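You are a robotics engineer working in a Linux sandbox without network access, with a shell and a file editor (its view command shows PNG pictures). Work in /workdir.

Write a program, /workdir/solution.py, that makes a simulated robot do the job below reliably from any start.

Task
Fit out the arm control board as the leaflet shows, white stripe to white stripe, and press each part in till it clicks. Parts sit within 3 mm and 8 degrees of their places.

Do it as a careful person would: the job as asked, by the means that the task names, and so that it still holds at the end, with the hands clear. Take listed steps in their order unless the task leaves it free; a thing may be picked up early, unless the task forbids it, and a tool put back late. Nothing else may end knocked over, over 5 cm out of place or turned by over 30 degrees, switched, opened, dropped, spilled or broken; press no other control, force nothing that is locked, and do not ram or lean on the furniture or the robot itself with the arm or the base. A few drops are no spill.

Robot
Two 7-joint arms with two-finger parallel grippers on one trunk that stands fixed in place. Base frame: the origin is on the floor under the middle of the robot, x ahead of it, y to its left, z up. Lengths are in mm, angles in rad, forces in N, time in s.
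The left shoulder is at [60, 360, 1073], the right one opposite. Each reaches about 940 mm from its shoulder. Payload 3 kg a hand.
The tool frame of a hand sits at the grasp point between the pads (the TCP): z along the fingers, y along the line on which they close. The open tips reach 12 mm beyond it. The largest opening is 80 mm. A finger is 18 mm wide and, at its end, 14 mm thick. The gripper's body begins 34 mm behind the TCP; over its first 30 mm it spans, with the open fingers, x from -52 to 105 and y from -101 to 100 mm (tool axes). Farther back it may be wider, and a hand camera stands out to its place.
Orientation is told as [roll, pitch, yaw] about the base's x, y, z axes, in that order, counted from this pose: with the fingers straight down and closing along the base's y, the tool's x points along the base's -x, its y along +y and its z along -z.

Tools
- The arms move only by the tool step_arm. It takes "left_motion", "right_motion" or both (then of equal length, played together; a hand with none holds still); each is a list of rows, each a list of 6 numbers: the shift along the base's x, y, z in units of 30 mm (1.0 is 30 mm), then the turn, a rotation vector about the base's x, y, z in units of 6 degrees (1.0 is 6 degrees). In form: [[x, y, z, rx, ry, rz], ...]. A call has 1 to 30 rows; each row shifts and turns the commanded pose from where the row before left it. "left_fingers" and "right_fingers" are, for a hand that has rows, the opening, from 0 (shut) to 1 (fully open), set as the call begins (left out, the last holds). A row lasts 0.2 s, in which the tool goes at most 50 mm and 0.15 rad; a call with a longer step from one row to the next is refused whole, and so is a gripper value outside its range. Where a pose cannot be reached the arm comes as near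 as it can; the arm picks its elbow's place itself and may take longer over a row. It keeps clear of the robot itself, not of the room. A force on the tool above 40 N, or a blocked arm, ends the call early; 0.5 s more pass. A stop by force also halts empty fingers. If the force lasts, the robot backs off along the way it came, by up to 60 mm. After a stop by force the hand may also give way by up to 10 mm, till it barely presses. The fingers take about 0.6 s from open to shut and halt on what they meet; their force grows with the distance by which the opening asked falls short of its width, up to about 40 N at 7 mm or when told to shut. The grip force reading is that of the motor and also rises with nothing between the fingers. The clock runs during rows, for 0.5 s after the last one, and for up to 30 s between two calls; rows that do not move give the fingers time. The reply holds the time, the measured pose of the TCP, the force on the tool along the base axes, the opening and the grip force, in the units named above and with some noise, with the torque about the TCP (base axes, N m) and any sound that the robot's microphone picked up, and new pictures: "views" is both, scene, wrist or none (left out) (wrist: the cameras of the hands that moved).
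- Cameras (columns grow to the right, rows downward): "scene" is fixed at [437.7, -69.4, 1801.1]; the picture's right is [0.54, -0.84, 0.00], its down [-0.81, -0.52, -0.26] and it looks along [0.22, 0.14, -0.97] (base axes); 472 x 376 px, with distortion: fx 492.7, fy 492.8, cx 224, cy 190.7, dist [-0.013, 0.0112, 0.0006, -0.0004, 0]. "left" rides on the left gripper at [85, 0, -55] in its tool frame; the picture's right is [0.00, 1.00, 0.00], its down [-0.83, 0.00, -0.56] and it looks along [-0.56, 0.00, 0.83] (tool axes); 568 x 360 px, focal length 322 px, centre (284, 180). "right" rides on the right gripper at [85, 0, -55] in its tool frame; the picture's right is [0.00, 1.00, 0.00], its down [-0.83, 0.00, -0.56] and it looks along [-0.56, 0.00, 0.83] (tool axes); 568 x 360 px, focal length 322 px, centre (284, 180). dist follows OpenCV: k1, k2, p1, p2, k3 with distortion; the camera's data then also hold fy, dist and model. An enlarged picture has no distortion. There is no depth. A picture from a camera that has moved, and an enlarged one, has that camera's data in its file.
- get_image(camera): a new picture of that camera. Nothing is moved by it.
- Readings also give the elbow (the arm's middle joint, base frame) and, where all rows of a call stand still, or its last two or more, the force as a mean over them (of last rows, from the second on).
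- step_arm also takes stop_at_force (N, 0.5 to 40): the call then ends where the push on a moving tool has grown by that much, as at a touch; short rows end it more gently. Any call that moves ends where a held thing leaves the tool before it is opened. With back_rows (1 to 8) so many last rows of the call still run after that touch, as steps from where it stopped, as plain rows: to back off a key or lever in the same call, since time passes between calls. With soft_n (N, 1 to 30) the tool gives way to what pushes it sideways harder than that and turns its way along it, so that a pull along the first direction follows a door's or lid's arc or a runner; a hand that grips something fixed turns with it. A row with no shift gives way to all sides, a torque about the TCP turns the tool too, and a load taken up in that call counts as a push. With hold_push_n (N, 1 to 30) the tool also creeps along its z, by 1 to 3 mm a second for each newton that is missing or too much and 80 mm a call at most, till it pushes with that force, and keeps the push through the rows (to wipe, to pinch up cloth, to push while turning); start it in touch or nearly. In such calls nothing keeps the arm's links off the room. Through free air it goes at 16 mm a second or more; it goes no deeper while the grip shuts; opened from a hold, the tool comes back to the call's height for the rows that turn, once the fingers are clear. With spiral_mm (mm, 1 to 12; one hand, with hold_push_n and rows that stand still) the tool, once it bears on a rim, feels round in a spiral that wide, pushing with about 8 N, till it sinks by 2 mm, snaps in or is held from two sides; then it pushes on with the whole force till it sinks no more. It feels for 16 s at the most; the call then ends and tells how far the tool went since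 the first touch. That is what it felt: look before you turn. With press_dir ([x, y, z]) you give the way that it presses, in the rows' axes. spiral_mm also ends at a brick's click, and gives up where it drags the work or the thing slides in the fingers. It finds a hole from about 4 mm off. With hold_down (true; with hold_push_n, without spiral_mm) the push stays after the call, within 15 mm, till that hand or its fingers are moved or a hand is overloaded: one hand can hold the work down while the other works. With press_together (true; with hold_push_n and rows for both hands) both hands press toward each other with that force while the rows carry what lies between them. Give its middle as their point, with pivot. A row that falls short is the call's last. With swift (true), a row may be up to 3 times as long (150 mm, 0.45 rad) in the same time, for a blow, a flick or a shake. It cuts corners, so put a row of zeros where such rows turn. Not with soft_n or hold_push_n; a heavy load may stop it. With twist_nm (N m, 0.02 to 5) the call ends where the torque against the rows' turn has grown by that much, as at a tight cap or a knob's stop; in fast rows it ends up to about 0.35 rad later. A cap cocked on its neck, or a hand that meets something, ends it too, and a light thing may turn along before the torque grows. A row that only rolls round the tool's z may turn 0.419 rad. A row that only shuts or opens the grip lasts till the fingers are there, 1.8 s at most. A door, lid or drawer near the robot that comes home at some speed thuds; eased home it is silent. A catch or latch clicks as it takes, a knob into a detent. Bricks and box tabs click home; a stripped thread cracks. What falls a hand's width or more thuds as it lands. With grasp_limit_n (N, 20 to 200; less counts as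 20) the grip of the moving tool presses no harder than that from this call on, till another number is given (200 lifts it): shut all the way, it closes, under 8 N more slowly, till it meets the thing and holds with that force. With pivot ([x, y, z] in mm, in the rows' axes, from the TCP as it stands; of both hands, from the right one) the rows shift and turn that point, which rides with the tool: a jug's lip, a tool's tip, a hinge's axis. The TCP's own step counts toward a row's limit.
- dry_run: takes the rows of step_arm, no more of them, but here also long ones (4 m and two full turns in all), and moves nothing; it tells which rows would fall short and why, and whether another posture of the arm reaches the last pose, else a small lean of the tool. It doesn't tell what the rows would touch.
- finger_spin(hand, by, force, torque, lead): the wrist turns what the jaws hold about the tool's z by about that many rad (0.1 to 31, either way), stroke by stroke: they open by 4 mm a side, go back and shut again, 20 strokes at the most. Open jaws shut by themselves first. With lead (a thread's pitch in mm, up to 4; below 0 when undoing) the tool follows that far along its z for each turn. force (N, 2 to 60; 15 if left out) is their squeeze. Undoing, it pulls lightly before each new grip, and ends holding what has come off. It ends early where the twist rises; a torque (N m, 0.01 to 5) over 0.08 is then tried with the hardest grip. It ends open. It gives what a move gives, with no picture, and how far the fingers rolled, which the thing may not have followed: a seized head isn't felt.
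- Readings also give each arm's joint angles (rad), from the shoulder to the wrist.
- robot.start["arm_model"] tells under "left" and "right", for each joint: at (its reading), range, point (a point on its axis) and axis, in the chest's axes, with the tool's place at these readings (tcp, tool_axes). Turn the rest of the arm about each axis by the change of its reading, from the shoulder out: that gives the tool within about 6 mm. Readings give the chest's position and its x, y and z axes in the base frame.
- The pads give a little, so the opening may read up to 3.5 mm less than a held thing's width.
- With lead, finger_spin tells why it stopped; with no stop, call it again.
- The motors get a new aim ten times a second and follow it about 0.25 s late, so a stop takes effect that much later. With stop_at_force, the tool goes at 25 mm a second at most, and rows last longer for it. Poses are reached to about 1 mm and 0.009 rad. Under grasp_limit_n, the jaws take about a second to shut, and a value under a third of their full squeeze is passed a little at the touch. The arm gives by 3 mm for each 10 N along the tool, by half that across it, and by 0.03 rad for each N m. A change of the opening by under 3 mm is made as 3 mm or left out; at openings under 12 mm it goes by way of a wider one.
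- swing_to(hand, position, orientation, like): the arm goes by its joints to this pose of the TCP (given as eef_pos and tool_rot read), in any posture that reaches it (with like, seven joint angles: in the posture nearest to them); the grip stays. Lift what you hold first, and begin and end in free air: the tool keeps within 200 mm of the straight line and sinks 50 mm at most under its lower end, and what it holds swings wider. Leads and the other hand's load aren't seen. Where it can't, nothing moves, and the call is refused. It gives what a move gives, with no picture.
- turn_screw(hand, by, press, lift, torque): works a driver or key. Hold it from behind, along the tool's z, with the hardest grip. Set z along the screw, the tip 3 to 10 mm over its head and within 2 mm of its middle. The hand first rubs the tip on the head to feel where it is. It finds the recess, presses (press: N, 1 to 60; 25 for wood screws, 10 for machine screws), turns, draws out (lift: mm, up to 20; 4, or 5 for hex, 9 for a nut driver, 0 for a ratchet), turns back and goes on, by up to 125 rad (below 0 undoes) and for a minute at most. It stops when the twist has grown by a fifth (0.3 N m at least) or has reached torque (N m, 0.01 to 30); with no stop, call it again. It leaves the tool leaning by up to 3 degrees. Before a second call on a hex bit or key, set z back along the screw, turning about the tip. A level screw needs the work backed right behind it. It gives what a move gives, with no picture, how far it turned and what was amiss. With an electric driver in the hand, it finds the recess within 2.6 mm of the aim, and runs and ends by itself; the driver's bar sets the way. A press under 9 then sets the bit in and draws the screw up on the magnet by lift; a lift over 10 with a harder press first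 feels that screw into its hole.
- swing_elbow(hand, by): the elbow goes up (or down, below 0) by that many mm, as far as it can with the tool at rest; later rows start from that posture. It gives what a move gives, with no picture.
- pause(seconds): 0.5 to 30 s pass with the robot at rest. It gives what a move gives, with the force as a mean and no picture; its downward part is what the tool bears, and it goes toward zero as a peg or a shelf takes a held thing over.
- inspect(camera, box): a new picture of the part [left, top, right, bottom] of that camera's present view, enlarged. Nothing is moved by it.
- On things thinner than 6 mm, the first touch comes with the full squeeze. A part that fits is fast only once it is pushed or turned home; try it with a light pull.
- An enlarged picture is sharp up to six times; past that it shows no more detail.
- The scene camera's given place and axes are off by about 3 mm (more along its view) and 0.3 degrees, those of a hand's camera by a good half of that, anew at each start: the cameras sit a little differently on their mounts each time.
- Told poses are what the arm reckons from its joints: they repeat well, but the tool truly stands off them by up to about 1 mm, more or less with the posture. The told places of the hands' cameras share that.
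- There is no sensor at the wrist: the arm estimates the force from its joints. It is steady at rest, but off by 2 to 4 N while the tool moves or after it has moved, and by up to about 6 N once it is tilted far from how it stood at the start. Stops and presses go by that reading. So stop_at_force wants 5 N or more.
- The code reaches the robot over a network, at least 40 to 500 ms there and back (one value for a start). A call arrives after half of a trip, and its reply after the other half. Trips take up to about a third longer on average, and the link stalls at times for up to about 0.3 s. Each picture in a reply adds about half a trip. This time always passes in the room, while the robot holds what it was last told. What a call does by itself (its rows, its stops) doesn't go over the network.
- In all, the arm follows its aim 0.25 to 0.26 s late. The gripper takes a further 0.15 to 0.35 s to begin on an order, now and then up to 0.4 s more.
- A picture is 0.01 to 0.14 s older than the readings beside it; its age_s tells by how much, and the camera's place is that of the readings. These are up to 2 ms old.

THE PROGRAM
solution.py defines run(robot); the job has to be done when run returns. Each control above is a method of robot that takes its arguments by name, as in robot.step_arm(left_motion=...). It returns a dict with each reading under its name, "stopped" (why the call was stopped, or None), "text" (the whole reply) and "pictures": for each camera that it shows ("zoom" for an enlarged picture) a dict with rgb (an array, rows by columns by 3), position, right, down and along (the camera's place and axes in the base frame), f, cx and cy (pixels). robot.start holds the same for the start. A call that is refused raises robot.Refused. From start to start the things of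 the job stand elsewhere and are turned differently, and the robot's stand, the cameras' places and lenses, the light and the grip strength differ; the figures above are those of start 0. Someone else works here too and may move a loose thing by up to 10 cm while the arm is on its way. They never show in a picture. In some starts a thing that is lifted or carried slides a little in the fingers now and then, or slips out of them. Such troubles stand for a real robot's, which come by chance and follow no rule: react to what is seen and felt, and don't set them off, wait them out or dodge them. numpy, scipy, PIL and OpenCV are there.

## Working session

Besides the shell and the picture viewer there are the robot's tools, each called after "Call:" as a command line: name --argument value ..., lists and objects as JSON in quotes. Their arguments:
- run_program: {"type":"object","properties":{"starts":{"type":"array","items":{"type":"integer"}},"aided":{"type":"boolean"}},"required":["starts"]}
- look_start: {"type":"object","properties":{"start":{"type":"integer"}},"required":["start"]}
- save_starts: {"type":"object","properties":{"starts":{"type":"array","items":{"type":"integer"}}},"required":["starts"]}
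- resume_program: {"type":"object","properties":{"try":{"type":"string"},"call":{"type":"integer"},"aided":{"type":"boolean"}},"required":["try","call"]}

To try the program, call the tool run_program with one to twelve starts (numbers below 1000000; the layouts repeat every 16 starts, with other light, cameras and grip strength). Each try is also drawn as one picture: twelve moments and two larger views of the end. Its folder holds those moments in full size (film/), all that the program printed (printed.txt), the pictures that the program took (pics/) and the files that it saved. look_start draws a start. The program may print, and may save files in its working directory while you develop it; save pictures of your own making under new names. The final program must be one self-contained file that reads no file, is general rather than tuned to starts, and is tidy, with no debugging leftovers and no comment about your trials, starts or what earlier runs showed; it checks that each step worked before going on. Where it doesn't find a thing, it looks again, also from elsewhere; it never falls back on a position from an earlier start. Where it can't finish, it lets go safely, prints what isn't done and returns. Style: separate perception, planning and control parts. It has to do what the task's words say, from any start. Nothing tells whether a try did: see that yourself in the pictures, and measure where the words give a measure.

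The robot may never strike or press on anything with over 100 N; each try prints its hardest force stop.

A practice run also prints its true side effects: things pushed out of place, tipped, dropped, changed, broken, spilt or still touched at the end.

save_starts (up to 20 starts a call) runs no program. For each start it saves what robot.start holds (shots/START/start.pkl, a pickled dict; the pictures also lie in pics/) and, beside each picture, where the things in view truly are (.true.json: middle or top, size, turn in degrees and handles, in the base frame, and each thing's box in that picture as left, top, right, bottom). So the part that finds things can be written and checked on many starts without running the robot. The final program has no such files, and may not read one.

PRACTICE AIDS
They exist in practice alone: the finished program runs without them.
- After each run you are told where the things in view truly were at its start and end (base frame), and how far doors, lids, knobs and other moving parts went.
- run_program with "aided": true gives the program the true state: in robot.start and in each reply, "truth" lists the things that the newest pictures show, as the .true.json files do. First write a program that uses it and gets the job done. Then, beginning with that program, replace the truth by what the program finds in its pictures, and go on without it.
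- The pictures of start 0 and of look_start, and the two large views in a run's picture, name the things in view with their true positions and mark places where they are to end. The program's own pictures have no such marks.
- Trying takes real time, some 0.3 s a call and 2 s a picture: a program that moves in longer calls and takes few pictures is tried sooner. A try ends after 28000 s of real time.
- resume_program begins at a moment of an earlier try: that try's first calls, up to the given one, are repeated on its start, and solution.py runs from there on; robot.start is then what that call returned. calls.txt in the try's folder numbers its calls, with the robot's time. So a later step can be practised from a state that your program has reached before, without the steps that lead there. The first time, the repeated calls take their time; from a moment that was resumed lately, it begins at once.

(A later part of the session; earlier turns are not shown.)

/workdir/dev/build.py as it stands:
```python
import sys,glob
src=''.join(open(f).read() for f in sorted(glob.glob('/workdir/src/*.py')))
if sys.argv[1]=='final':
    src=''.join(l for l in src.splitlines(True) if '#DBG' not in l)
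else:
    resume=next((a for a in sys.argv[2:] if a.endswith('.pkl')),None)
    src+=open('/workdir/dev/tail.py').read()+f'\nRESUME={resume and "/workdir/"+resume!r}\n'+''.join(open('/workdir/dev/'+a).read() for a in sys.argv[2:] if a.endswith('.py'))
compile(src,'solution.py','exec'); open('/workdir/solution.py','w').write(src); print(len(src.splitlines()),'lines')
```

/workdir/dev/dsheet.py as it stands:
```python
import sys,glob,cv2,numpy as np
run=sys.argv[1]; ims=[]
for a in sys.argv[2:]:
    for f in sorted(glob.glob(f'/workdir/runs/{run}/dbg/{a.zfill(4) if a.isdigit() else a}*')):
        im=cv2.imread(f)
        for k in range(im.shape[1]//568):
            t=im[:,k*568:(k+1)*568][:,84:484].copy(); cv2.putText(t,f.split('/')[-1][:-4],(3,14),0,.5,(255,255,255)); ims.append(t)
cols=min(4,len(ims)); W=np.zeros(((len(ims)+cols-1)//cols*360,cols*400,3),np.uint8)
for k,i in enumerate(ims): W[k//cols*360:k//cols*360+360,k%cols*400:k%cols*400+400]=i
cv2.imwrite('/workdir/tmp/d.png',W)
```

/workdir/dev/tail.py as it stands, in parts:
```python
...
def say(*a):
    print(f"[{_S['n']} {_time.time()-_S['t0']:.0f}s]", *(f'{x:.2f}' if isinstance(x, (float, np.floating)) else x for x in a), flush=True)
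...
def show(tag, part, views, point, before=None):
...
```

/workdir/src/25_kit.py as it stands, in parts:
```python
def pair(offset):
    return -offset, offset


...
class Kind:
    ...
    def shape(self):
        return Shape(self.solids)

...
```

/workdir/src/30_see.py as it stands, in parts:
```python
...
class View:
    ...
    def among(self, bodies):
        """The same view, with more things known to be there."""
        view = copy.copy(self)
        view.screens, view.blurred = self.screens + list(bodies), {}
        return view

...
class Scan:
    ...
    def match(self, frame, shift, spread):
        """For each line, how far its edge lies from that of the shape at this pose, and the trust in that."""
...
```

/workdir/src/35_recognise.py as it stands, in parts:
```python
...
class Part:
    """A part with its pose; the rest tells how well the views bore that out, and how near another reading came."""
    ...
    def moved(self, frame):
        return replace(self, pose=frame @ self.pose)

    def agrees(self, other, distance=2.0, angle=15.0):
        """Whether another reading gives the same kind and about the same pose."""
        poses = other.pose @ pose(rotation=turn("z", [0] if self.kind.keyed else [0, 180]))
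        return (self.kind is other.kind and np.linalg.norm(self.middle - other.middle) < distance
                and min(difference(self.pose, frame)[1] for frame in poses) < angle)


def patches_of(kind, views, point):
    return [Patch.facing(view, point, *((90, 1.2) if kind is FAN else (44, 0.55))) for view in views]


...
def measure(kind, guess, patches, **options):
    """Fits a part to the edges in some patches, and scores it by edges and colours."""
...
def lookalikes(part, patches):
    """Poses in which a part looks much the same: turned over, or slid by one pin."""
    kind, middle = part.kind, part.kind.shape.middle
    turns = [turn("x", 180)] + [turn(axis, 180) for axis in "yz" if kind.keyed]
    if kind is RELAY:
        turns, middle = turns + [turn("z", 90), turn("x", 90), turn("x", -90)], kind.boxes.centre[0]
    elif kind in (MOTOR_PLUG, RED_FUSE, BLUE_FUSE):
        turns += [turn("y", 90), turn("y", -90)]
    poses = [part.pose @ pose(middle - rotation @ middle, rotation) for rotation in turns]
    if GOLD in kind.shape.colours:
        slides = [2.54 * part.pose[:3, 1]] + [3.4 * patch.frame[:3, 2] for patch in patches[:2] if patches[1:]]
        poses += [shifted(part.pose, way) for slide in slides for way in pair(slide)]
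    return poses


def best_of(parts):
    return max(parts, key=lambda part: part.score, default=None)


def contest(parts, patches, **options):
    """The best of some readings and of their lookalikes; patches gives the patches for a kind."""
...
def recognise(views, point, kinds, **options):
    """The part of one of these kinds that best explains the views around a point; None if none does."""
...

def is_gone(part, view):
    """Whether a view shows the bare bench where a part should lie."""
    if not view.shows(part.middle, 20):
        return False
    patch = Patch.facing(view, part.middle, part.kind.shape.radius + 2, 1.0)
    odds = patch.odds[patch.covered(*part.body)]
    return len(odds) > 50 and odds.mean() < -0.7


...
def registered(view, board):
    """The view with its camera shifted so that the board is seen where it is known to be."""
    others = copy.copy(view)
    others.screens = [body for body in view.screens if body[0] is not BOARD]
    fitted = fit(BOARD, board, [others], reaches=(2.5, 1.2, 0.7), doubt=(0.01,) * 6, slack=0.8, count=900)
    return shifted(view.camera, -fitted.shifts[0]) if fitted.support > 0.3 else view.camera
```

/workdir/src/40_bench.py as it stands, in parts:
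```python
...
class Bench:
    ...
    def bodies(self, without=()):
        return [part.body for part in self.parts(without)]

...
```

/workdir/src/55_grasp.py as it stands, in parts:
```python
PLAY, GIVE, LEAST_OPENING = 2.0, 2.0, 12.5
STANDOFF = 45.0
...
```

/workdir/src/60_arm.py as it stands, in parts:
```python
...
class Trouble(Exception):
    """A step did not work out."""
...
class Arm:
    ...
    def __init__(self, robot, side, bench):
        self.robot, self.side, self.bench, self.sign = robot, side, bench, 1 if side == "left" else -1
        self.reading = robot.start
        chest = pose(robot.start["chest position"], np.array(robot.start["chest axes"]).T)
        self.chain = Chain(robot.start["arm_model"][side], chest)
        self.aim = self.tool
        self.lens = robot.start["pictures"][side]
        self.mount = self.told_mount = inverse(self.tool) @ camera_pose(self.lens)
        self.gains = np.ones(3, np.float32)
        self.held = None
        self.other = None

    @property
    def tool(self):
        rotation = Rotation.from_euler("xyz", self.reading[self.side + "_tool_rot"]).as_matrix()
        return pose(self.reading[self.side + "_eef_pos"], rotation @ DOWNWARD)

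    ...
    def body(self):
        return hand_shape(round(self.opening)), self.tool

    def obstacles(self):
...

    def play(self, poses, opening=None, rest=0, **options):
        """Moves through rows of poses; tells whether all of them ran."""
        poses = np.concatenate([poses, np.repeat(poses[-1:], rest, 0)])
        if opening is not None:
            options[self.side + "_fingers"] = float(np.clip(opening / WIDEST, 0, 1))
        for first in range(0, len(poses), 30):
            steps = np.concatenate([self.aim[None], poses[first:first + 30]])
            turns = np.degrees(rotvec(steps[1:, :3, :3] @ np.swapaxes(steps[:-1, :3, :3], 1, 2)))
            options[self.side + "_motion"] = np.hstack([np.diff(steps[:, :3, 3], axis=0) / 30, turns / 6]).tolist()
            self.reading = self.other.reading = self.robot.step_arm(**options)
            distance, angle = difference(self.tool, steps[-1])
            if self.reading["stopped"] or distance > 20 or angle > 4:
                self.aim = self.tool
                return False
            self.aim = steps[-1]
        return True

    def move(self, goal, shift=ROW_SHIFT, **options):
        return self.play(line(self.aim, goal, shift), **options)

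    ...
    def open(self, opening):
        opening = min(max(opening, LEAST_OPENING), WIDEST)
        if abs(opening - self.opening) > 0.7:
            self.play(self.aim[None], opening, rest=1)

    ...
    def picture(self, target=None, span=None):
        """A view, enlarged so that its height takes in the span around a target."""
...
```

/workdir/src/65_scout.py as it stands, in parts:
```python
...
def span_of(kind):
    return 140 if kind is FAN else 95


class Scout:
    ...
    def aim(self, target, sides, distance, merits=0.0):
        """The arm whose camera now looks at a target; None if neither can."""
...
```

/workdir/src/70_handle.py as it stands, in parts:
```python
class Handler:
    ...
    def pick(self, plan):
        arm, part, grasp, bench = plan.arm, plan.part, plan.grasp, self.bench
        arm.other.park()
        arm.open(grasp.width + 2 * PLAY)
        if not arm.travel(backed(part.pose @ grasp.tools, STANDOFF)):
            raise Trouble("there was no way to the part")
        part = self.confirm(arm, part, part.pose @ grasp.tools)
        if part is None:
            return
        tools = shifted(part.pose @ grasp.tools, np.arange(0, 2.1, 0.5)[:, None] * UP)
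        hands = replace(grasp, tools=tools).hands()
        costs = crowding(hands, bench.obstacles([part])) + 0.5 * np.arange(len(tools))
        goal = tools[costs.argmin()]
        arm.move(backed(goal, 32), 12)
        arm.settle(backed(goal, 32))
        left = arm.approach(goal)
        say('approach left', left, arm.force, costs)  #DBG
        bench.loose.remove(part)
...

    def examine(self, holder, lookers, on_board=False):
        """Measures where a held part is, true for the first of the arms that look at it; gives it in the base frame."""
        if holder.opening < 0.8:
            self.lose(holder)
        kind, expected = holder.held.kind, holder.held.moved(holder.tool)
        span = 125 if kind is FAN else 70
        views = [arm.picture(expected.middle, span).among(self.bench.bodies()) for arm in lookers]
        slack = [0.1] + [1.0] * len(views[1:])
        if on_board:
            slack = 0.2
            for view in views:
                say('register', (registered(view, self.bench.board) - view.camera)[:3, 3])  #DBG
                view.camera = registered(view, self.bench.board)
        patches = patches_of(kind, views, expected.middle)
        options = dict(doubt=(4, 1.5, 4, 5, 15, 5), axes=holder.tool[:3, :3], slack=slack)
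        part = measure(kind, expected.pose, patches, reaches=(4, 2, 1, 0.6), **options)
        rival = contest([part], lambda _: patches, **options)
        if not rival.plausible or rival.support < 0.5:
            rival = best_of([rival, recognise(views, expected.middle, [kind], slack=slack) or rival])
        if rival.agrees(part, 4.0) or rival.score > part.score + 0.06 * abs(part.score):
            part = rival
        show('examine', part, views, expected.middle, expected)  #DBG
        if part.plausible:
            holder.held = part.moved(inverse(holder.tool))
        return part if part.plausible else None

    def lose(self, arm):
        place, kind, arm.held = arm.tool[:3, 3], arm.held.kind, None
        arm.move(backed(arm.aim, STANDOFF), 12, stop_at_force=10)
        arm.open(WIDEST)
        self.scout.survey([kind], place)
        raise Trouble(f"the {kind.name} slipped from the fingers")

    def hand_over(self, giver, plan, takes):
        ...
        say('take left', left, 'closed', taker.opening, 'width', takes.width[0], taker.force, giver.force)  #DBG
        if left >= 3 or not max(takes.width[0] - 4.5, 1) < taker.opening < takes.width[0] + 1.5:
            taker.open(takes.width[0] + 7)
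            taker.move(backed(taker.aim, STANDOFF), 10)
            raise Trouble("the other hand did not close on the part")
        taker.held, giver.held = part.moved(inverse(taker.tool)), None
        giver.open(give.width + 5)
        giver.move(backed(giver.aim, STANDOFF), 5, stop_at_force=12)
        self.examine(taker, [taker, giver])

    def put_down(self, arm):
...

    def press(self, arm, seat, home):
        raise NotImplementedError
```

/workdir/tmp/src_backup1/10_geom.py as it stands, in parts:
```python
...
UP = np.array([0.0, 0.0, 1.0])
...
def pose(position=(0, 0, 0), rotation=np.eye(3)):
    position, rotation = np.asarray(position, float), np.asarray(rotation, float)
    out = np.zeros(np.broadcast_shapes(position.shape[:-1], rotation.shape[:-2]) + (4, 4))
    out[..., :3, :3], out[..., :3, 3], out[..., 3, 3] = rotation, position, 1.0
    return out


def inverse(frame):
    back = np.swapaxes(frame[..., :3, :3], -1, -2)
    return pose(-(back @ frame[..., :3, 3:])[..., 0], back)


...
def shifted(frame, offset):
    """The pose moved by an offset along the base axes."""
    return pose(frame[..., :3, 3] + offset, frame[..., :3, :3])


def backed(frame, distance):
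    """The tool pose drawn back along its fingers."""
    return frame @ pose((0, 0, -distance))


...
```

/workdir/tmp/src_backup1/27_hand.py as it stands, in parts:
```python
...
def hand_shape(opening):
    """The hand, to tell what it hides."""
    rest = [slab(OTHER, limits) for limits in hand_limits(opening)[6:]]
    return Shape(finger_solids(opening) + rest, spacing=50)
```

View /workdir/tmp/d.png

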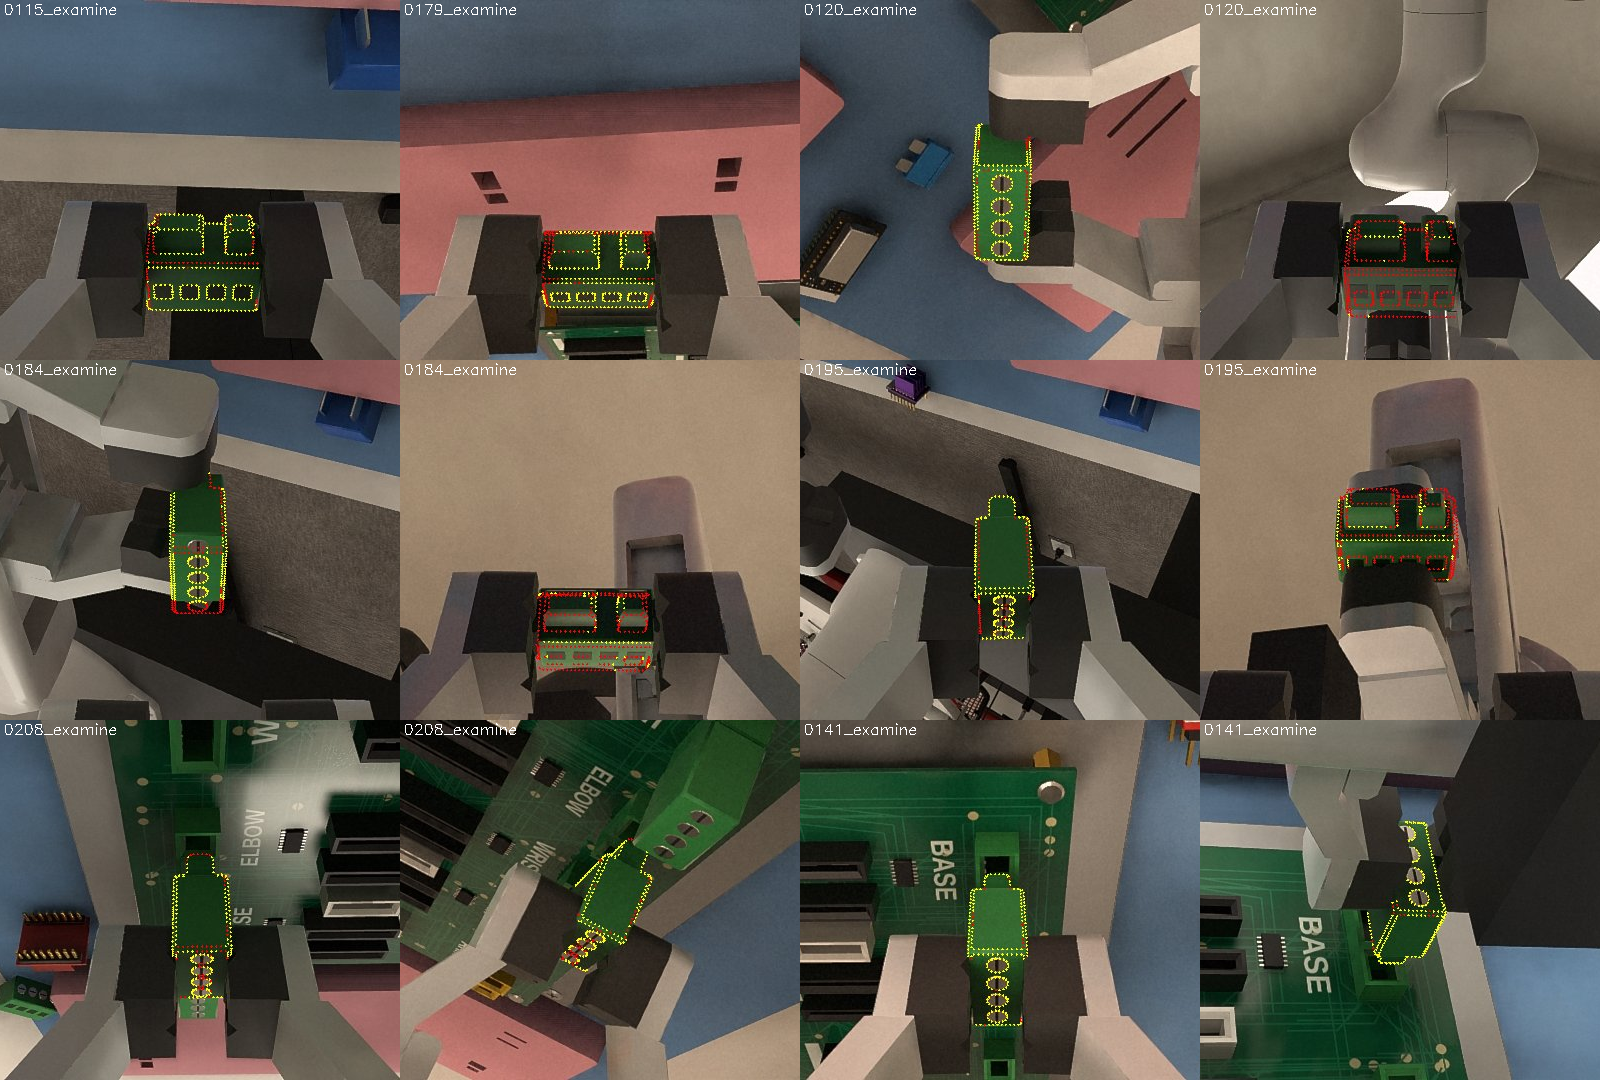

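```bash
cd /workdir; cat > dev/ed.py <<'EOF'
def sub(path, old, new, count=1):
    path='/workdir/src/'+path if '/' not in path else path
    s=open(path).read(); assert old in s, (path, old); open(path,'w').write(s.replace(old,new,count))
def between(path, start, end, new):
    path='/workdir/src/'+path
    s=open(path).read(); a=s.index(start); b=s.index(end,a) if end else len(s); open(path,'w').write(s[:a]+new+s[b:])
EOF
cd dev; python - <<'EOF'
from ed import *
sub('35_recognise.py','''    if GOLD in kind.shape.colours:
        slides = [2.54 * part.pose[:3, 1]] + [3.4 * patch.frame[:3, 2] for patch in patches[:2] if patches[1:]]
        poses += [shifted(part.pose, way) for slide in slides for way in pair(slide)]
    return poses
''','''    slides = [3.4 * patch.frame[:3, 2] for patch in patches[:2] if patches[1:]]
    if GOLD in kind.shape.colours:
        slides.append(2.54 * part.pose[:3, 1])
    return poses + [shifted(part.pose, way) for slide in slides for way in pair(slide)]
''')
sub('35_recognise.py','turned over, or slid by one pin."""','turned over, or slid along a line of sight or by one pin."""')
sub('60_arm.py','''        return hand_shape(round(self.opening)), self.tool
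''','''        """The hand as it hides things; pads that hold something are taken a little nearer together."""
        return hand_shape(round(self.opening - (1.4 if self.held else 0))), self.tool
''')
sub('60_arm.py','''            self.reading = self.other.reading = self.robot.step_arm(**options)
''','''            self.step(**options)
''')
sub('60_arm.py','''    def play(self''','''    def step(self, **options):
        try:
            self.reading = self.other.reading = self.robot.step_arm(**options)
        except self.robot.Refused as refusal:
            raise Trouble(f"a move was refused: {refusal}") from None
        self.clicked |= any(line.startswith("heard") and ("snap" in line or "click" in line)
                            for line in self.reading["text"].splitlines())

    def play(self''')
sub('60_arm.py','''        self.other = None
''','''        self.other = None
        self.clicked = False
''')
between('70_handle.py','    def examine(','    def lose(','''    def examine(self, holder, lookers, on_board=False):
        """Measures where a held part is, true for the first of the arms that look at it; gives it in the base frame."""
        if holder.opening < 0.8:
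            self.lose(holder)
        kind, expected = holder.held.kind, holder.held.moved(holder.tool)
        views = [arm.picture(expected.middle, 0.8 * span_of(kind)).among(self.bench.bodies()) for arm in lookers]
        if on_board:
            for view in views:
                view.camera = registered(view, self.bench.board)
        part = find_again(expected, views, 0.2 if on_board else [0.1, 1.0][:len(views)])
        show('examine', part, views, expected.middle, expected)  #DBG
        if part.support < 0.28:
            raise Trouble("the part could not be made out in the hand")
        holder.held = part.moved(inverse(holder.tool))
        return part

''')
sub('35_recognise.py','''def is_gone(''','''def find_again(expected, views, slack):
    """A part that should be about where it is expected; another reading of it has to be clearly the better one."""
    kind = expected.kind
    patches = patches_of(kind, views, expected.middle)
    depth = 4 if views[1:] else 0.25
    options = dict(doubt=(4, 4, depth, 10, 10, 10), axes=patches[0].frame[:3, :3], slack=slack)
    part = measure(kind, expected.pose, patches, reaches=(4, 2, 1, 0.6), **options)
    rival = contest([part], lambda _: patches, **options)
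    if rival.support < 0.5:
        rival = best_of([rival, recognise(views, expected.middle, [kind], **options) or rival])
    margin = 0.02 if rival.agrees(part, 8.0) else 0.12
    return rival if rival.score > part.score + margin * max(part.score, 1000) else part


def is_gone(''')
sub('70_handle.py','''        if part is None:
            raise Trouble("the part was not seen in the hand")
        give =''','''        give =''')
sub('70_handle.py','''            if part is None:
                raise Trouble("the part was not seen in the hand")
''','')
sub('70_handle.py','''        self.examine(taker, [taker, giver])
''','')
between('70_handle.py','    def press(',None,'''    def press(self, arm, seat, home):
        """Pushes the part straight down, ever harder, till it clicks; then lets go of it and looks at it."""
        goal, slack, unloaded = home @ inverse(arm.held.pose), (arm.aim - arm.tool)[:3, 3], arm.force
        arm.clicked, step = False, -9 * UP
        for _ in range(9):
            went = arm.move(shifted(arm.aim, step), 1.5, rest=2)
            load = arm.force - unloaded
            say('   push', (arm.tool - goal)[:3, 3], load, f'{arm.opening:.1f}')  #DBG
            if arm.clicked or not went or load[2] > 31:
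                break
            step = np.r_[np.clip(0.3 * load[:2], -2.5, 2.5), -np.clip((33 - load[2]) / 2, 1.5, 5)]
        arm.move(pose(arm.tool[:3, 3] + slack, arm.aim[:3, :3]), 4, rest=1)
        say('   eased', (arm.tool - goal)[:3, 3], arm.force - unloaded)  #DBG
        if not arm.clicked:
            arm.move(shifted(arm.aim, 30 * UP), 3, stop_at_force=25)
            raise Trouble("the part did not click")
        arm.held = None
        arm.open(arm.opening + GIVE + 4)
        arm.move(backed(arm.aim, STANDOFF), 5, stop_at_force=12)
        part = Part(seat.kind, home)
        view = arm.picture(part.middle, 0.8 * span_of(part.kind)).among(self.bench.bodies())
        view.camera = registered(view, self.bench.board)
        seen = find_again(part, [view], 0.2)
        show('seated', seen, [view], part.middle, part)  #DBG
        self.bench.fitted.append(part)
        return True
''')
EOF
cd ..; python dev/build.py dev
```

```text
2389 lines
```

Call:
run_program --starts '[0,3]' --aided true

```text
start 0: the program ran to its end; ended at 1627 s after 868 calls; force stops 0; side effects: none; picture: runs/017_start0/film.png
truly, at the start (base frame, mm): stepper driver middle [587.0, 150.0, 750.0], turned -78.0 degrees; motor plug middle [506.0, 241.0, 747.0], turned -32.0 degrees; stepper driver middle [474.0, 180.0, 750.0], turned -15.0 degrees; motor plug middle [823.0, 209.0, 747.0], turned -44.0 degrees; stepper driver middle [797.0, 148.0, 750.0], turned 91.0 degrees; motor plug middle [671.0, 308.0, 747.0], turned -6.0 degrees; stepper driver middle [584.0, 332.0, 750.0], turned -111.0 degrees; motor plug middle [482.0, 74.0, 747.0], turned -88.0 degrees; arming plug middle [833.0, -234.0, 747.0], turned -102.0 degrees; blade fuse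 middle [566.0, 84.0, 744.0], turned -167.0 degrees; blade fuse middle [550.0, -71.0, 744.0], turned 11.0 degrees; plug-in relay middle [507.0, 35.0, 754.0], turned -89.0 degrees; plug-in relay middle [531.0, 135.0, 750.0], turned 137.0 degrees; processor module middle [498.0, -70.0, 750.0], turned -78.0 degrees; network module middle [609.0, -256.0, 750.0], turned 99.0 degrees; cooling fan middle [490.0, 330.0, 762.0], turned 156.0 degrees
truly, at the end (base frame, mm): stepper driver middle [709.0, -7.0, 774.0], turned -90.0 degrees; motor plug middle [749.0, 33.0, 773.0], turned -90.0 degrees; stepper driver middle [709.0, 113.0, 774.0], turned -90.0 degrees; motor plug middle [749.0, -7.0, 773.0], turned -90.0 degrees; stepper driver middle [709.0, 33.0, 774.0], turned -90.0 degrees; motor plug middle [749.0, 73.0, 773.0], turned -90.0 degrees; motor plug middle [749.0, 113.0, 773.0], turned -90.0 degrees; arming plug middle [749.0, -49.0, 778.0], turned -90.0 degrees; blade fuse middle [715.0, -49.0, 772.0], turned 90.0 degrees; blade fuse middle [683.0, -49.0, 772.0], turned 90.0 degrees; plug-in relay middle [651.0, -17.0, 774.0], turned 90.0 degrees; plug-in relay middle [651.0, 23.0, 773.0], turned 90.0 degrees; processor module middle [655.0, 113.0, 771.0], turned -90.0 degrees; network module middle [651.0, 68.0, 770.0], turned -90.0 degrees; cooling fan middle [709.0, 53.0, 783.0], turned 90.0 degrees; blue roller middle [590.0, -422.0, 759.0], turned 0.0 degrees
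807 1162s] examine 2 fan [708.6  53.  793.1] sc 5266 sup 0.71 like 0.95 riv 0.00 moved [ 0.2 -0.1  0.2] 0deg | true cooling  [-0.4 -0.   0.1] tilt 0/1
[807 1162s] hover off [-0.1 -0.1  0.5] 0.60
[809 1165s]    push [ 0.3 -0.3  1.5] [-0.9  2.3  4.7] 39.1
[810 1167s]    push [ 0.4 -0.2  1.4] [-2.4  2.3 12.1] 39.1
[811 1168s]    push [ 0.3 -0.1  1.2] [-4.   1.3 18.6] 39.1
[812 1170s]   >> None | heard: snap
[812 1170s]    push [ 0.  -0.1  0.1] [-4.   2.  25.8] 39.1
[813 1171s]    eased [ 0.  -0.1  0.1] [ 2.  -0.8  1.7]
[816 1174s] seated 1 fan [708.6  52.9 783.8] sc 3361 sup 0.76 like 0.94 riv 0.00 moved [-0.1 -0.4  0.2] 0deg | true cooling  [-0.4 -0.1  0.8] tilt 0/0
[816 1177s] PICK right arming plug [ 834.2 -233.5  745.7] cost 2.96  area 27.75 lean 7.18
[821 1184s] confirm 1 arming plu [ 834.1 -233.9  745.9] sc 1985 sup 0.71 like 0.94 riv 0.00 moved [-0.1 -0.4  0.2] 0deg | true arming p [ 1.1  0.1 -1.1] tilt 82/82
[824 1187s] approach left 0.43 [-0.9 -0.9 -0.3] [0.  0.5 1.  1.5 2. ]
[825 1188s] closed 19.00 width 20.00 [-1.  -0.7 -0.3]
[827 1190s] examine 1 arming plu [ 833.4 -234.8  792.6] sc 1415 sup 0.63 like 0.80 riv 0.00 moved [-0.8 -0.6  0.8] 1deg | true arming p [ 0.4  0.2 -0.4] tilt 82/82
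[827 1191s] PASS right 1.65 [584.7  10.6 872.2]
[832 1199s] examine 2 arming plu [585.4  17.3 878.3] sc 2308 sup 0.64 like 0.75 riv 0.00 moved [ 0.6 -0.2  0.4] 0deg | true arming p [ 0.4 -0.7  0.3] tilt 53/54
[832 1199s] takes 136 [1.4] [50.2] planned 1.39 50.24
[839 1206s] take left 0.63 closed 19.00 width 20.00 [ 2.5  2.6 -3. ] [ 1.3 -0.5  0.5]
[841 1209s] INSERT left arming plug at (54, -84) on the board
[848 1230s] examine 2 arming plu [747.6 -46.9 815. ] sc 2722 sup 0.63 like 0.88 riv 0.00 moved [-0.4  0.6  0.1] 1deg | true arming p [-0.4  0.1  0. ] tilt 1/0
[848 1230s] hover off [-1.1  1.9 27.7] 1.57
[855 1240s] examine 2 arming plu [749.3 -48.9 787.3] sc 2203 sup 0.62 like 0.88 riv 0.00 moved [ 0.3 -0.2  0.1] 0deg | true arming p [0.3 0.1 0.3] tilt 0/0
[855 1240s] hover off [ 0.7 -0.1  0.1] 0.27
[860 1245s]    push [ 0.2 -0.5  5.1] [-2.2 -0.2  8.3] 19.0
[861 1247s]    push [ 0.1 -0.7  4.2] [-3.5  2.4 14.4] 19.0
[862 1249s]   >> None | heard: snap
[862 1249s]    push [ 0.1 -0.1 -0.3] [-1.   1.  13.9] 19.0
[863 1250s]    eased [ 0.2 -0.2 -0.3] [ 3.8 -1.8  0.7]
[866 1254s] seated 1 arming plu [748.7 -48.9 778.3] sc 508 sup 0.58 like 0.89 riv 1.00 moved [ 0.  -0.1  0.1] 180deg | true arming p [-0.3  0.1  0.3] tilt 0/0
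[868 1261s] END calltime 1042.64 cpu 220.15

start 3: the program ran to its end; ended at 1629 s after 840 calls; force stops 0; side effects: none; picture: runs/017_start3/film.png
truly, at the start (base frame, mm): stepper driver middle [377.0, -58.0, 750.0], turned 107.0 degrees; motor plug middle [596.0, 164.0, 751.0], turned 0.0 degrees; stepper driver middle [442.0, -26.0, 753.0], turned -170.0 degrees; motor plug middle [460.0, 68.0, 755.0], turned -180.0 degrees; stepper driver middle [327.0, 145.0, 750.0], turned 173.0 degrees; motor plug middle [651.0, 326.0, 747.0], turned -55.0 degrees; stepper driver middle [604.0, 316.0, 750.0], turned -103.0 degrees; motor plug middle [397.0, 311.0, 747.0], turned 33.0 degrees; arming plug middle [348.0, -187.0, 747.0], turned -25.0 degrees; blade fuse middle [524.0, -85.0, 752.0], turned 152.0 degrees; blade fuse middle [422.0, 19.0, 744.0], turned -51.0 degrees; plug-in relay middle [574.0, -96.0, 754.0], turned 148.0 degrees; plug-in relay middle [397.0, 108.0, 750.0], turned -52.0 degrees; processor module middle [590.0, -267.0, 750.0], turned -170.0 degrees; network module middle [477.0, -264.0, 750.0], turned -118.0 degrees; cooling fan middle [467.0, 138.0, 766.0], turned -118.0 degrees
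truly, at the end (base frame, mm): stepper driver middle [559.0, 113.0, 774.0], turned -90.0 degrees; motor plug middle [599.0, 113.0, 773.0], turned -90.0 degrees; stepper driver middle [559.0, -7.0, 774.0], turned -91.0 degrees; motor plug middle [599.0, -6.0, 773.0], turned -90.0 degrees; motor plug middle [599.0, 73.0, 773.0], turned -90.0 degrees; motor plug middle [599.0, 34.0, 773.0], turned -90.0 degrees; arming plug middle [599.0, -49.0, 778.0], turned -90.0 degrees; blade fuse middle [565.0, -49.0, 772.0], turned 90.0 degrees; blade fuse middle [533.0, -49.0, 772.0], turned 90.0 degrees; plug-in relay middle [501.0, -17.0, 774.0], turned 90.0 degrees; plug-in relay middle [501.0, 23.0, 773.0], turned 90.0 degrees; processor module middle [505.0, 113.0, 771.0], turned -90.0 degrees; network module middle [501.0, 68.0, 771.0], turned -90.0 degrees; cooling fan middle [559.0, 53.0, 783.0], turned 90.0 degrees; blue roller middle [440.0, -422.0, 759.0], turned 0.0 degrees; blue roller middle [440.0, -466.0, 759.0], turned 0.0 degrees
0.36
[782 1129s] examine 2 fan [558.8  51.8 793. ] sc 5399 sup 0.69 like 0.96 riv 0.00 moved [ 0.  -0.4 -0.1] 0deg | true cooling  [-0.2 -0.2  1. ] tilt 0/0
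[782 1129s] hover off [ 0.2 -0.9  0. ] 0.26
[787 1135s]    push [-0.2 -0.3  1. ] [-0.6  0.3  2.4] 39.4
[788 1136s]    push [-0.1 -0.4  0.8] [-4.3  2.8 14. ] 39.4
[789 1138s]    push [-0.1 -0.4  0.7] [-4.2  2.3 21.8] 39.4
[790 1139s]   >> None | heard: snap
[790 1139s]    push [-0.2  0.   0. ] [-4.5  4.5 30.5] 39.4
[791 1140s]    eased [-0.2  0.   0. ] [ 0.6 -0.2 -2.7]
[794 1143s] seated 1 fan [558.4  52.6 783.9] sc 3249 sup 0.77 like 0.95 riv 0.00 moved [-0.2 -0.1 -0.1] 0deg | true cooling  [-0.6 -0.4  0.9] tilt 0/0
[794 1147s] PICK left arming plug [ 347.8 -186.8  746.9] cost 2.46  area 44.21 lean 2.03
[798 1154s] confirm 1 arming plu [ 347.7 -187.3  747.8] sc 1955 sup 0.77 like 0.93 riv 0.00 moved [-0.2 -0.5  0.8] 1deg | true arming p [-0.3 -0.3  0.8] tilt 90/90
[800 1155s] approach left 0.63 [ 0.1 -1.5 -0.5] [0.1 0.6 1.1 1.6 2.1]
[801 1156s] closed 19.20 width 20.00 [ 0.2 -1.4 -0.3]
[803 1159s] examine 1 arming plu [ 348.  -187.4  795.7] sc 1333 sup 0.72 like 0.92 riv 0.00 moved [ 0.1 -0.4  0.5] 2deg | true arming p [-0.  -0.4  0.7] tilt 90/90
[803 1160s] PASS left 1.26 [434.6  10.5 872.6]
[808 1170s] examine 2 arming plu [438.8   4.6 876.7] sc 1763 sup 0.67 like 0.82 riv 0.00 moved [-0.4  0.2 -1.3] 1deg | true arming p [-0.2  0.6 -0.3] tilt 58/57
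[808 1170s] takes 254 [1.] [67.8] planned 0.92 75.12
[813 1175s] take left 0.62 closed 8.90 width 10.00 [-1.   3.1 -0.7] [ 0.2 -0.2  0.4]
[815 1178s] INSERT right arming plug at (54, -84) on the board
[820 1189s] examine 2 arming plu [597.2 -49.1 815. ] sc 1878 sup 0.69 like 0.82 riv 0.00 moved [-1.   0.1  0.6] 1deg | true arming p [-0.8 -1.1 -0. ] tilt 2/1
[820 1189s] hover off [-1.3  0.7 27.4] 1.55
[828 1197s] examine 2 arming plu [599.  -49.8 787.3] sc 1257 sup 0.65 like 0.85 riv 0.00 moved [ 0.2 -0.5 -0.1] 0deg | true arming p [-1.  -0.8  0.3] tilt 0/1
[828 1197s] hover off [ 0.6 -0.5 -0.3] 0.43
[832 1202s]    push [-0.1  0.1  3.8] [-4.9 -2.2  7.9] 8.9
[833 1203s]    push [ 0.2 -0.   1.8] [-2.3  0.2 13.1] 8.9
[834 1205s]   >> None | heard: snap
[834 1205s]    push [-0.2 -0.4 -0.8] [-2.  -2.4 17.2] 8.9
[835 1206s]    eased [-0.1 -0.4 -0.7] [-0.9 -1.2  0.8]
[838 1209s] seated 1 arming plu [598.4 -49.5 778.6] sc 527 sup 0.69 like 0.87 riv 0.00 moved [-0.1 -0.2 -0.1] 2deg | true arming p [-0.6 -0.5  0.6] tilt 2/0
[840 1214s] END calltime 993.91 cpu 222.07
```

```bash
cd /workdir; cat > dev/brief.py <<'EOF'
import sys,re,glob
for pat in sys.argv[1:]:
  for d in sorted(glob.glob('/workdir/runs/'+pat+'*')):
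    L=open(d+'/printed.txt').read().splitlines(); print('==',d.split('/')[-1]); row=''; last=None
    for l in L:
        n=re.match(r'\[(\d+) ',l); b=re.sub(r'^\[\d+ \d+s\] *','',l); n=n[1] if n else ''
        if b.startswith('PICK'): m=re.match(r'PICK (\w)\w+ (.*?) \[.*cost (\S+) (aside)? *area (\d+)',b); row+=f" {n}:pick{m[1].upper()}({m[2][:6]},{float(m[3]):.1f}{',aside' if m[4] else ''})"
        elif b.startswith('PASS'): row+=f' pass{float(b.split()[2]):.1f}'
        elif b.startswith('PUT'): row+=' down'
        elif b.startswith('INSERT'): row+=' ins'+b.split()[1][0].upper(); last=None
        elif b.startswith('push'): v=re.findall(r'-?\d+\.?\d*',b); row+=f' {float(v[5]):.0f}'
        elif b.startswith('seated'): print(row,'seated' if ' 0deg' in b or ' 1deg' in b or ' 2deg' in b else b[:130]); row=''
        elif b.startswith('>>'):
            if b!='>> None | heard: snap': row+=f' [{n} {b[3:120]}]'
        elif b.startswith('examine') or b.startswith('confirm'):
            m=re.search(r'sup (\S+) like (\S+).*moved \[(.*?)\] (\d+)deg',b); v=[float(x) for x in m[3].split()]; dist=sum(x*x for x in v)**.5
            if dist>2.5 or int(m[4])>6 or float(m[1])<.45: row+=f' <{n} {b[:4]} sup{m[1]} like{m[2]} d{dist:.1f} {m[4]}deg>'
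        elif b.startswith(('gone',)): row+=f' <{n} {b}>'
        elif not n or b.startswith('END'): print(row,'!!',l[:200]); row=''
EOF
python dev/brief.py 017
```

```text
== 017_start0
 103:pickR(motor ,2.1) pass1.1 insL 9 13 14 seated
 144:pickL(motor ,2.8) <155 exam sup0.43 like0.52 d0.4 1deg> pass1.7 insR 7 12 12 seated
 186:pickL(motor ,3.7) pass4.8 [203 stopped in row 9 (right hand): the force on the tool changed by as much as was asked (hand on the other arm); the com] !! motor plug at (54, -2) on the board: the other hand did not close on the part
 pass4.9 insR 8 14 16 seated
 242:pickL(motor ,2.2,aside) down 263:pickL(motor ,2.0) pass1.1 insR 9 14 14 seated
 310:pickL(purple,3.4) pass1.5 <325 exam sup0.65 like0.76 d4.0 2deg> insR 4 13 18 25 seated 1 purple ste [708.5 113.2 774.2] sc 1175 sup 0.55 like 0.86 riv 0.48 moved [-0.2 -0.1  0.1] 16deg | true stepper  [-0.5  0.
 351:pickL(purple,3.4) pass1.2 insR 4 11 18 22 seated
 396:pickL(red st,1.8,aside) down 417:pickR(red st,3.1) <421 conf sup0.01 like0.09 d0.5 0deg> 430:pickR(red st,3.2) pass1.3 insL 3 11 19 26 seated
 473:pickR(purple,3.8) pass2.6 insL 2 10 18 22 seated
 520:pickL(proces,1.5) insL 11 16 18 seated
 550:pickR(networ,3.2) insR 10 18 14 seated
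 585:pickL(relay,1.8) pass0.9 insR 10 19 15 seated
 628:pickL(relay,2.1) pass0.8 insR 8 17 17 seated
 676:pickL(10 A f,1.8,aside) <687 exam sup0.64 like0.77 d1.5 8deg> down 695:pickL(10 A f,2.7) pass1.3 insR 8 12 15 seated
 746:pickL(15 A f,3.4) pass1.1 insR 8 12 16 seated
 786:pickL(fan,0.5) insL 5 12 19 26 seated
 816:pickR(arming,3.0) pass1.6 insL 8 14 14 seated 1 arming plu [748.7 -48.9 778.3] sc 508 sup 0.58 like 0.89 riv 1.00 moved [ 0.  -0.1  0.1] 180deg | true arming p [-0.3  0.
 !! [868 1261s] END calltime 1042.64 cpu 220.15
== 017_start3
 103:pickL(motor ,2.3) insL 8 10 seated
 138:pickL(motor ,2.0) pass1.0 insR 7 13 17 seated
 183:pickR(motor ,2.9) !! motor plug at (54, -2) on the board: there was no way to the part
 185:pickR(motor ,3.4) !! motor plug at (54, -2) on the board: there was no way to the part
 185:pickL(motor ,2.9) pass0.9 insR 7 14 17 seated
 236:pickL(fan,0.2,aside) down [250 stopped in row 12 (left hand): the force on the tool changed by as much as was asked; the commanded pose now lies on ] 256:pickL(motor ,1.7,aside) down [270 stopped in row 12 (left hand): the force on the tool changed by as much as was asked; the commanded pose now lies on ] 276:pickL(motor ,2.7) pass1.0 insR 14 13 seated
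 320:pickL(purple,3.3) pass1.2 insR 4 12 20 seated
 360:pickL(purple,2.9) pass1.2 insR 6 14 23 seated
 404:pickR(red st,3.0) pass1.3 insL 3 11 20 seated
 446:pickL(purple,3.5) pass1.4 insR 4 13 22 seated
 488:pickR(proces,1.5) insR 8 14 18 seated
 522:pickL(networ,3.4) insL 8 10 seated
 550:pickL(relay,1.8) pass0.9 insR 11 11 seated
 592:pickR(relay,5.2) pass2.5 insL 11 12 seated
 638:pickL(10 A f,1.9,aside) <647 exam sup0.67 like0.74 d4.2 19deg> down [649 stopped in row 12 (left hand): the force on the tool changed by as much as was asked; the commanded pose now lies on ] 655:pickL(10 A f,3.4) pass1.5 <669 exam sup0.72 like0.84 d2.9 1deg> insR 12 22 18 seated
 702:pickL(15 A f,3.3) <707 conf sup0.03 like0.09 d0.2 0deg> 716:pickL(15 A f,3.1) pass1.7 insR 12 10 seated
 761:pickL(fan,0.5) insL 2 14 22 30 seated
 794:pickL(arming,2.5) pass1.3 insR 8 13 17 seated
 !! [840 1214s] END calltime 993.91 cpu 222.07
```

View /workdir/runs/017_start3/film.png

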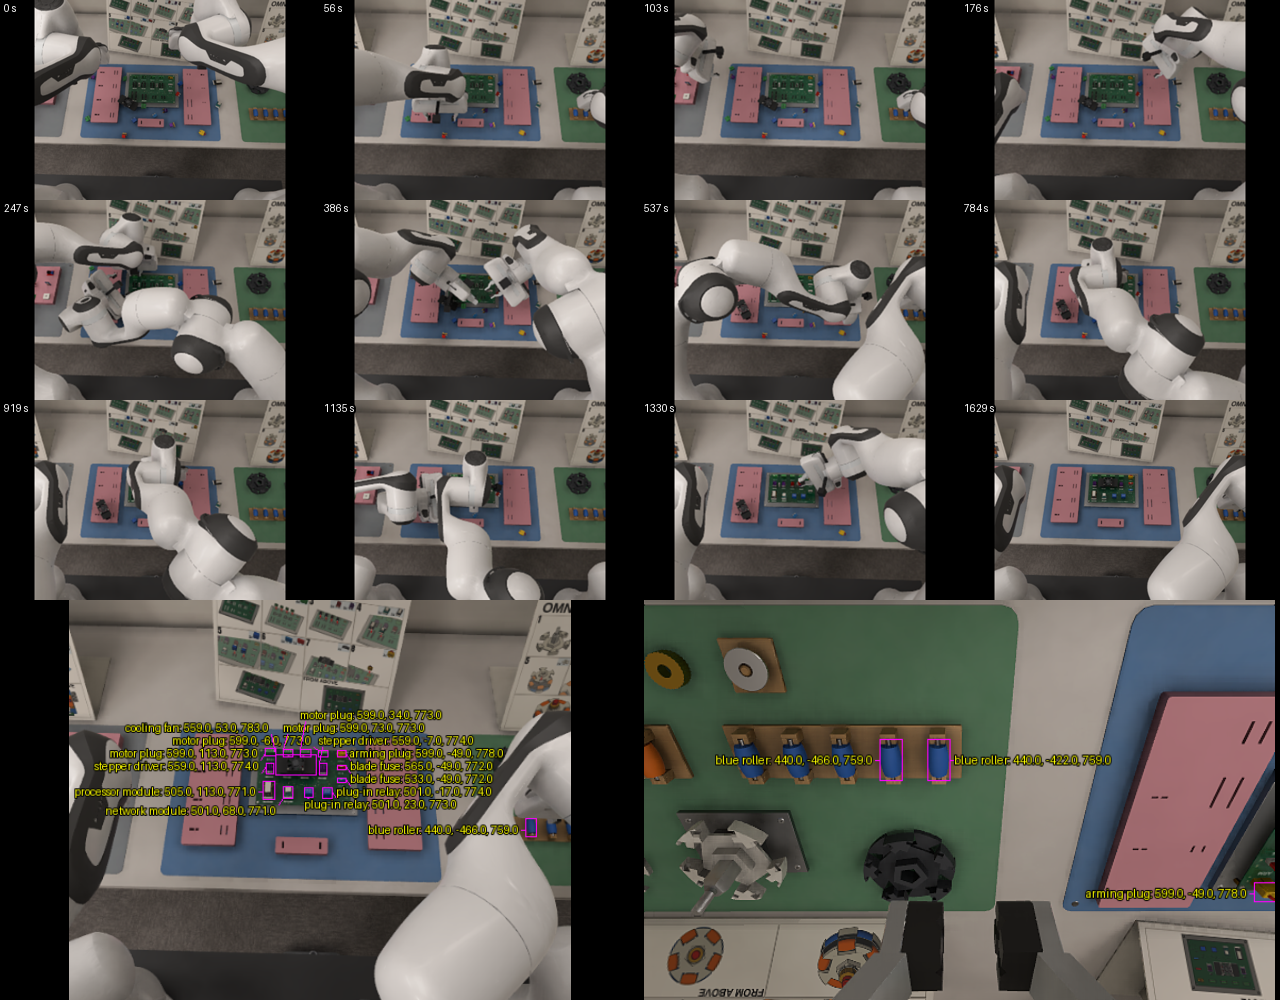

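```bash
cd /workdir; cat > dev/seg.sh <<'EOF'
awk -v a=$2 -v b=$3 '{n=$1; gsub(/\[/,"",n)} n+0>=a && n+0<=b || (n+0==0 && p){print; p=1; next} {p=0}' /workdir/runs/$1/printed.txt | cut -c1-${4:-200}
EOF
sh dev/seg.sh 017_start0 186 222 300; sh dev/seg.sh 017_start0 310 336;  sh dev/seg.sh 017_start3 183 192; sh dev/seg.sh 017_start3 640 672 300;  python dev/dsheet.py 017_start0 198 208 325 349 866
```

```text
[186 270s] seated 1 motor plug [748.7  73.2 773.7] sc 504 sup 0.73 like 0.72 riv 0.00 moved [-0.  0.  0.] 0deg | true motor pl [-0.3  0.2  0.7] tilt 0/0
[186 272s] PICK left motor plug [506.7 240.8 747.1] cost 3.66  area 36.85 lean 14.99
[190 277s] confirm 1 motor plug [506.5 240.2 747.5] sc 1740 sup 0.70 like 0.85 riv 0.00 moved [-0.2 -0.6  0.3] 0deg | true motor pl [ 0.5 -0.8  0.5] tilt 90/90
[193 279s] approach left 0.57 [-0.6  0.3 -0.2] [0.  0.5 1.  1.5 2. ]
[194 280s] closed 21.10 width 22.00 [-0.6  0.3 -0.3]
[196 283s] examine 1 motor plug [506.7 239.8 793.9] sc 1048 sup 0.67 like 0.69 riv 0.00 moved [ 0.4 -0.6  0.6] 0deg | true motor pl [ 0.7 -1.2  0.9] tilt 90/90
[196 283s] PASS left 4.77 [584.7  10.6 872.2]
[201 292s] examine 2 motor plug [582.5   8.9 876.5] sc 1454 sup 0.68 like 0.60 riv 0.00 moved [-0.9 -0.3  0. ] 0deg | true motor pl [-0.5 -1.1  1.5] tilt 32/32
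[201 292s] takes 18 [2.6] [67.8] planned 4.40 67.76
[203 296s]   >> stopped in row 9 (right hand): the force on the tool changed by as much as was asked (hand on the other arm); the commanded pose now lies on the row's line, as far along as the tool got | stopped in row 9 (right hand): the force on the tool changed by as much as was asked (hand on th
[203 296s] take left 10.15 closed 15.00 width 10.00 [ 0.6  2.5 -0.7] [ 2.2  1.2 -2.1]
motor plug at (54, -2) on the board: the other hand did not close on the part
[205 298s] PASS left 4.94 [584.7  10.6 872.2]
[211 309s] examine 2 motor plug [582.4   9.5 875.8] sc 1375 sup 0.66 like 0.57 riv 0.00 moved [ 0.  -0.  -0.1] 0deg | true motor pl [-0.6 -0.5  0.8] tilt 32/32
[211 309s] takes 18 [4.2] [67.8] planned 4.57 40.00
[216 316s] take left 0.50 closed 8.80 width 10.00 [ 0.1  2.2 -0.9] [ 2.6  1.6 -2.9]
[218 319s] INSERT right motor plug at (54, -2) on the board
[310 451s] seated 1 motor plug [748.6  -6.7 773.7] sc 575 sup 0.76 like 0.76 riv 0.00 moved [-0.1  0.1  0.1] 0deg | true motor pl [-0.4  0.3  0.7] tilt 0/0
[310 455s] PICK left purple stepper driver [474.  179.6 749.8] cost 3.39  area 16.47 lean 7.18
[313 461s] confirm 1 purple ste [475.  179.4 750. ] sc 2231 sup 0.71 like 0.68 riv 0.00 moved [ 1.  -0.1  0.2] 1deg | true stepper  [ 1.  -0.6  0. ] tilt 98/97
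[317 464s] approach left 0.75 [-0.6  0.  -0.2] [0.  0.5 1.  1.5 2. ]
[318 465s] closed 22.10 width 23.00 [-0.8  0.1 -0.4]
[320 468s] examine 1 purple ste [475.4 179.9 796.9] sc 1623 sup 0.60 like 0.65 riv 0.00 moved [0.7 0.6 0.6] 1deg | true stepper  [ 1.4 -0.1 -0.1] tilt 97/97
[320 468s] PASS left 1.48 [584.7  10.6 872.2]
[325 478s] examine 2 purple ste [585.2   6.  869.5] sc 2629 sup 0.65 like 0.76 riv 0.55 moved [ 0.9  0.6 -3.9] 2deg | true stepper  [-0.8  0.  -0.5] tilt 75/75
[325 478s] takes 165 [1.3] [61.8] planned 1.25 61.84
[332 487s] take left 0.65 closed 11.90 width 13.00 [ 3.3  3.5 -1.5] [-2.6 -0.4  0. ]
[334 489s] INSERT right purple stepper driver at (14, 78) on the board
[183 269s] seated 1 motor plug [598.6  72.8 774.1] sc 581 sup 0.76 like 0.81 riv 0.00 moved [-0.1  0.2  0.2] 1deg | true motor pl [-0.4 -0.2  1.1] tilt 1/0
[183 271s] PICK right motor plug [397.1 310.5 748. ] cost 2.88  area 38.67 lean 0.40
motor plug at (54, -2) on the board: there was no way to the part
[185 277s] PICK right motor plug [397.1 310.5 748. ] cost 3.37  area 27.26 lean 0.40
motor plug at (54, -2) on the board: there was no way to the part
[185 280s] PICK left motor plug [397.1 310.5 748. ] cost 2.86  area 27.41 lean 15.39
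[189 286s] confirm 1 motor plug [397.3 310.2 748.3] sc 1790 sup 0.77 like 0.86 riv 0.00 moved [ 0.2 -0.3  0.2] 0deg | true motor pl [ 0.3 -0.8  1.3] tilt 89/90
[642 949s] confirm 1 10 A fuse [523.8 -85.8 753.4] sc 1168 sup 0.77 like 0.89 riv 0.00 moved [ 0.1 -0.7  0.7] 1deg | true blade fu [-0.2 -0.8  1.4] tilt 91/90
[644 951s] approach left 1.12 [ 1.  -1.6  0.4] [0.  0.5 1.  1.5 2. ]
[645 953s] closed 18.10 width 22.19 [ 0.6 -1.5  0.8]
[647 956s] examine 1 10 A fuse [525.5 -88.4 803.2] sc 685 sup 0.67 like 0.74 riv 0.00 moved [ 1.7 -2.6  2.9] 19deg | true blade fu [0.5 2.6 4.2] tilt 84/86
[647 956s] PUT DOWN left
[649 959s]   >> stopped in row 12 (left hand): the force on the tool changed by as much as was asked; the commanded pose now lies on the row's line, as far along as the tool got | stopped in row 12 (left hand): the force on the tool changed by as much as was asked; the commanded pose now lies on the
[655 966s] inspect 2 10 A fuse [ 447.9 -172.6  759.3] sc 2734 sup 0.80 like 0.97 riv 0.39  | true blade fu [-1.1 -1.6  1.3] tilt 91/90
[655 969s] PICK left 10 A fuse [ 447.9 -172.6  759.3] cost 3.37  area 23.66 lean 1.23
[658 976s] confirm 1 10 A fuse [ 448.  -172.1  759.8] sc 1352 sup 0.82 like 0.96 riv 0.00 moved [0.  0.4 0.5] 0deg | true blade fu [-1.  -1.1  1.8] tilt 91/90
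[661 980s] approach left 1.13 [ 0.1 -1.1  0.5] [0.  0.5 1.  1.5 2. ]
[662 981s] closed 18.10 width 19.00 [-0.1 -1.1  0.6]
[664 983s] examine 1 10 A fuse [ 447.5 -172.5  805.9] sc 877 sup 0.78 like 0.82 riv 0.00 moved [-0.1 -0.3 -0.5] 1deg | true blade fu [-0.5 -1.5  0.9] tilt 92/90
[664 985s] PASS left 1.51 [514.6  10.4 872.6]
[669 993s] examine 2 10 A fuse [514.8   4.4 874.2] sc 1186 sup 0.72 like 0.84 riv 0.00 moved [-0.7 -2.8 -0. ] 1deg | true blade fu [-0.2 -0.6  0.2] tilt 66/65
[669 993s] takes 233 [1.] [53.5] planned 1.31 67.76
```

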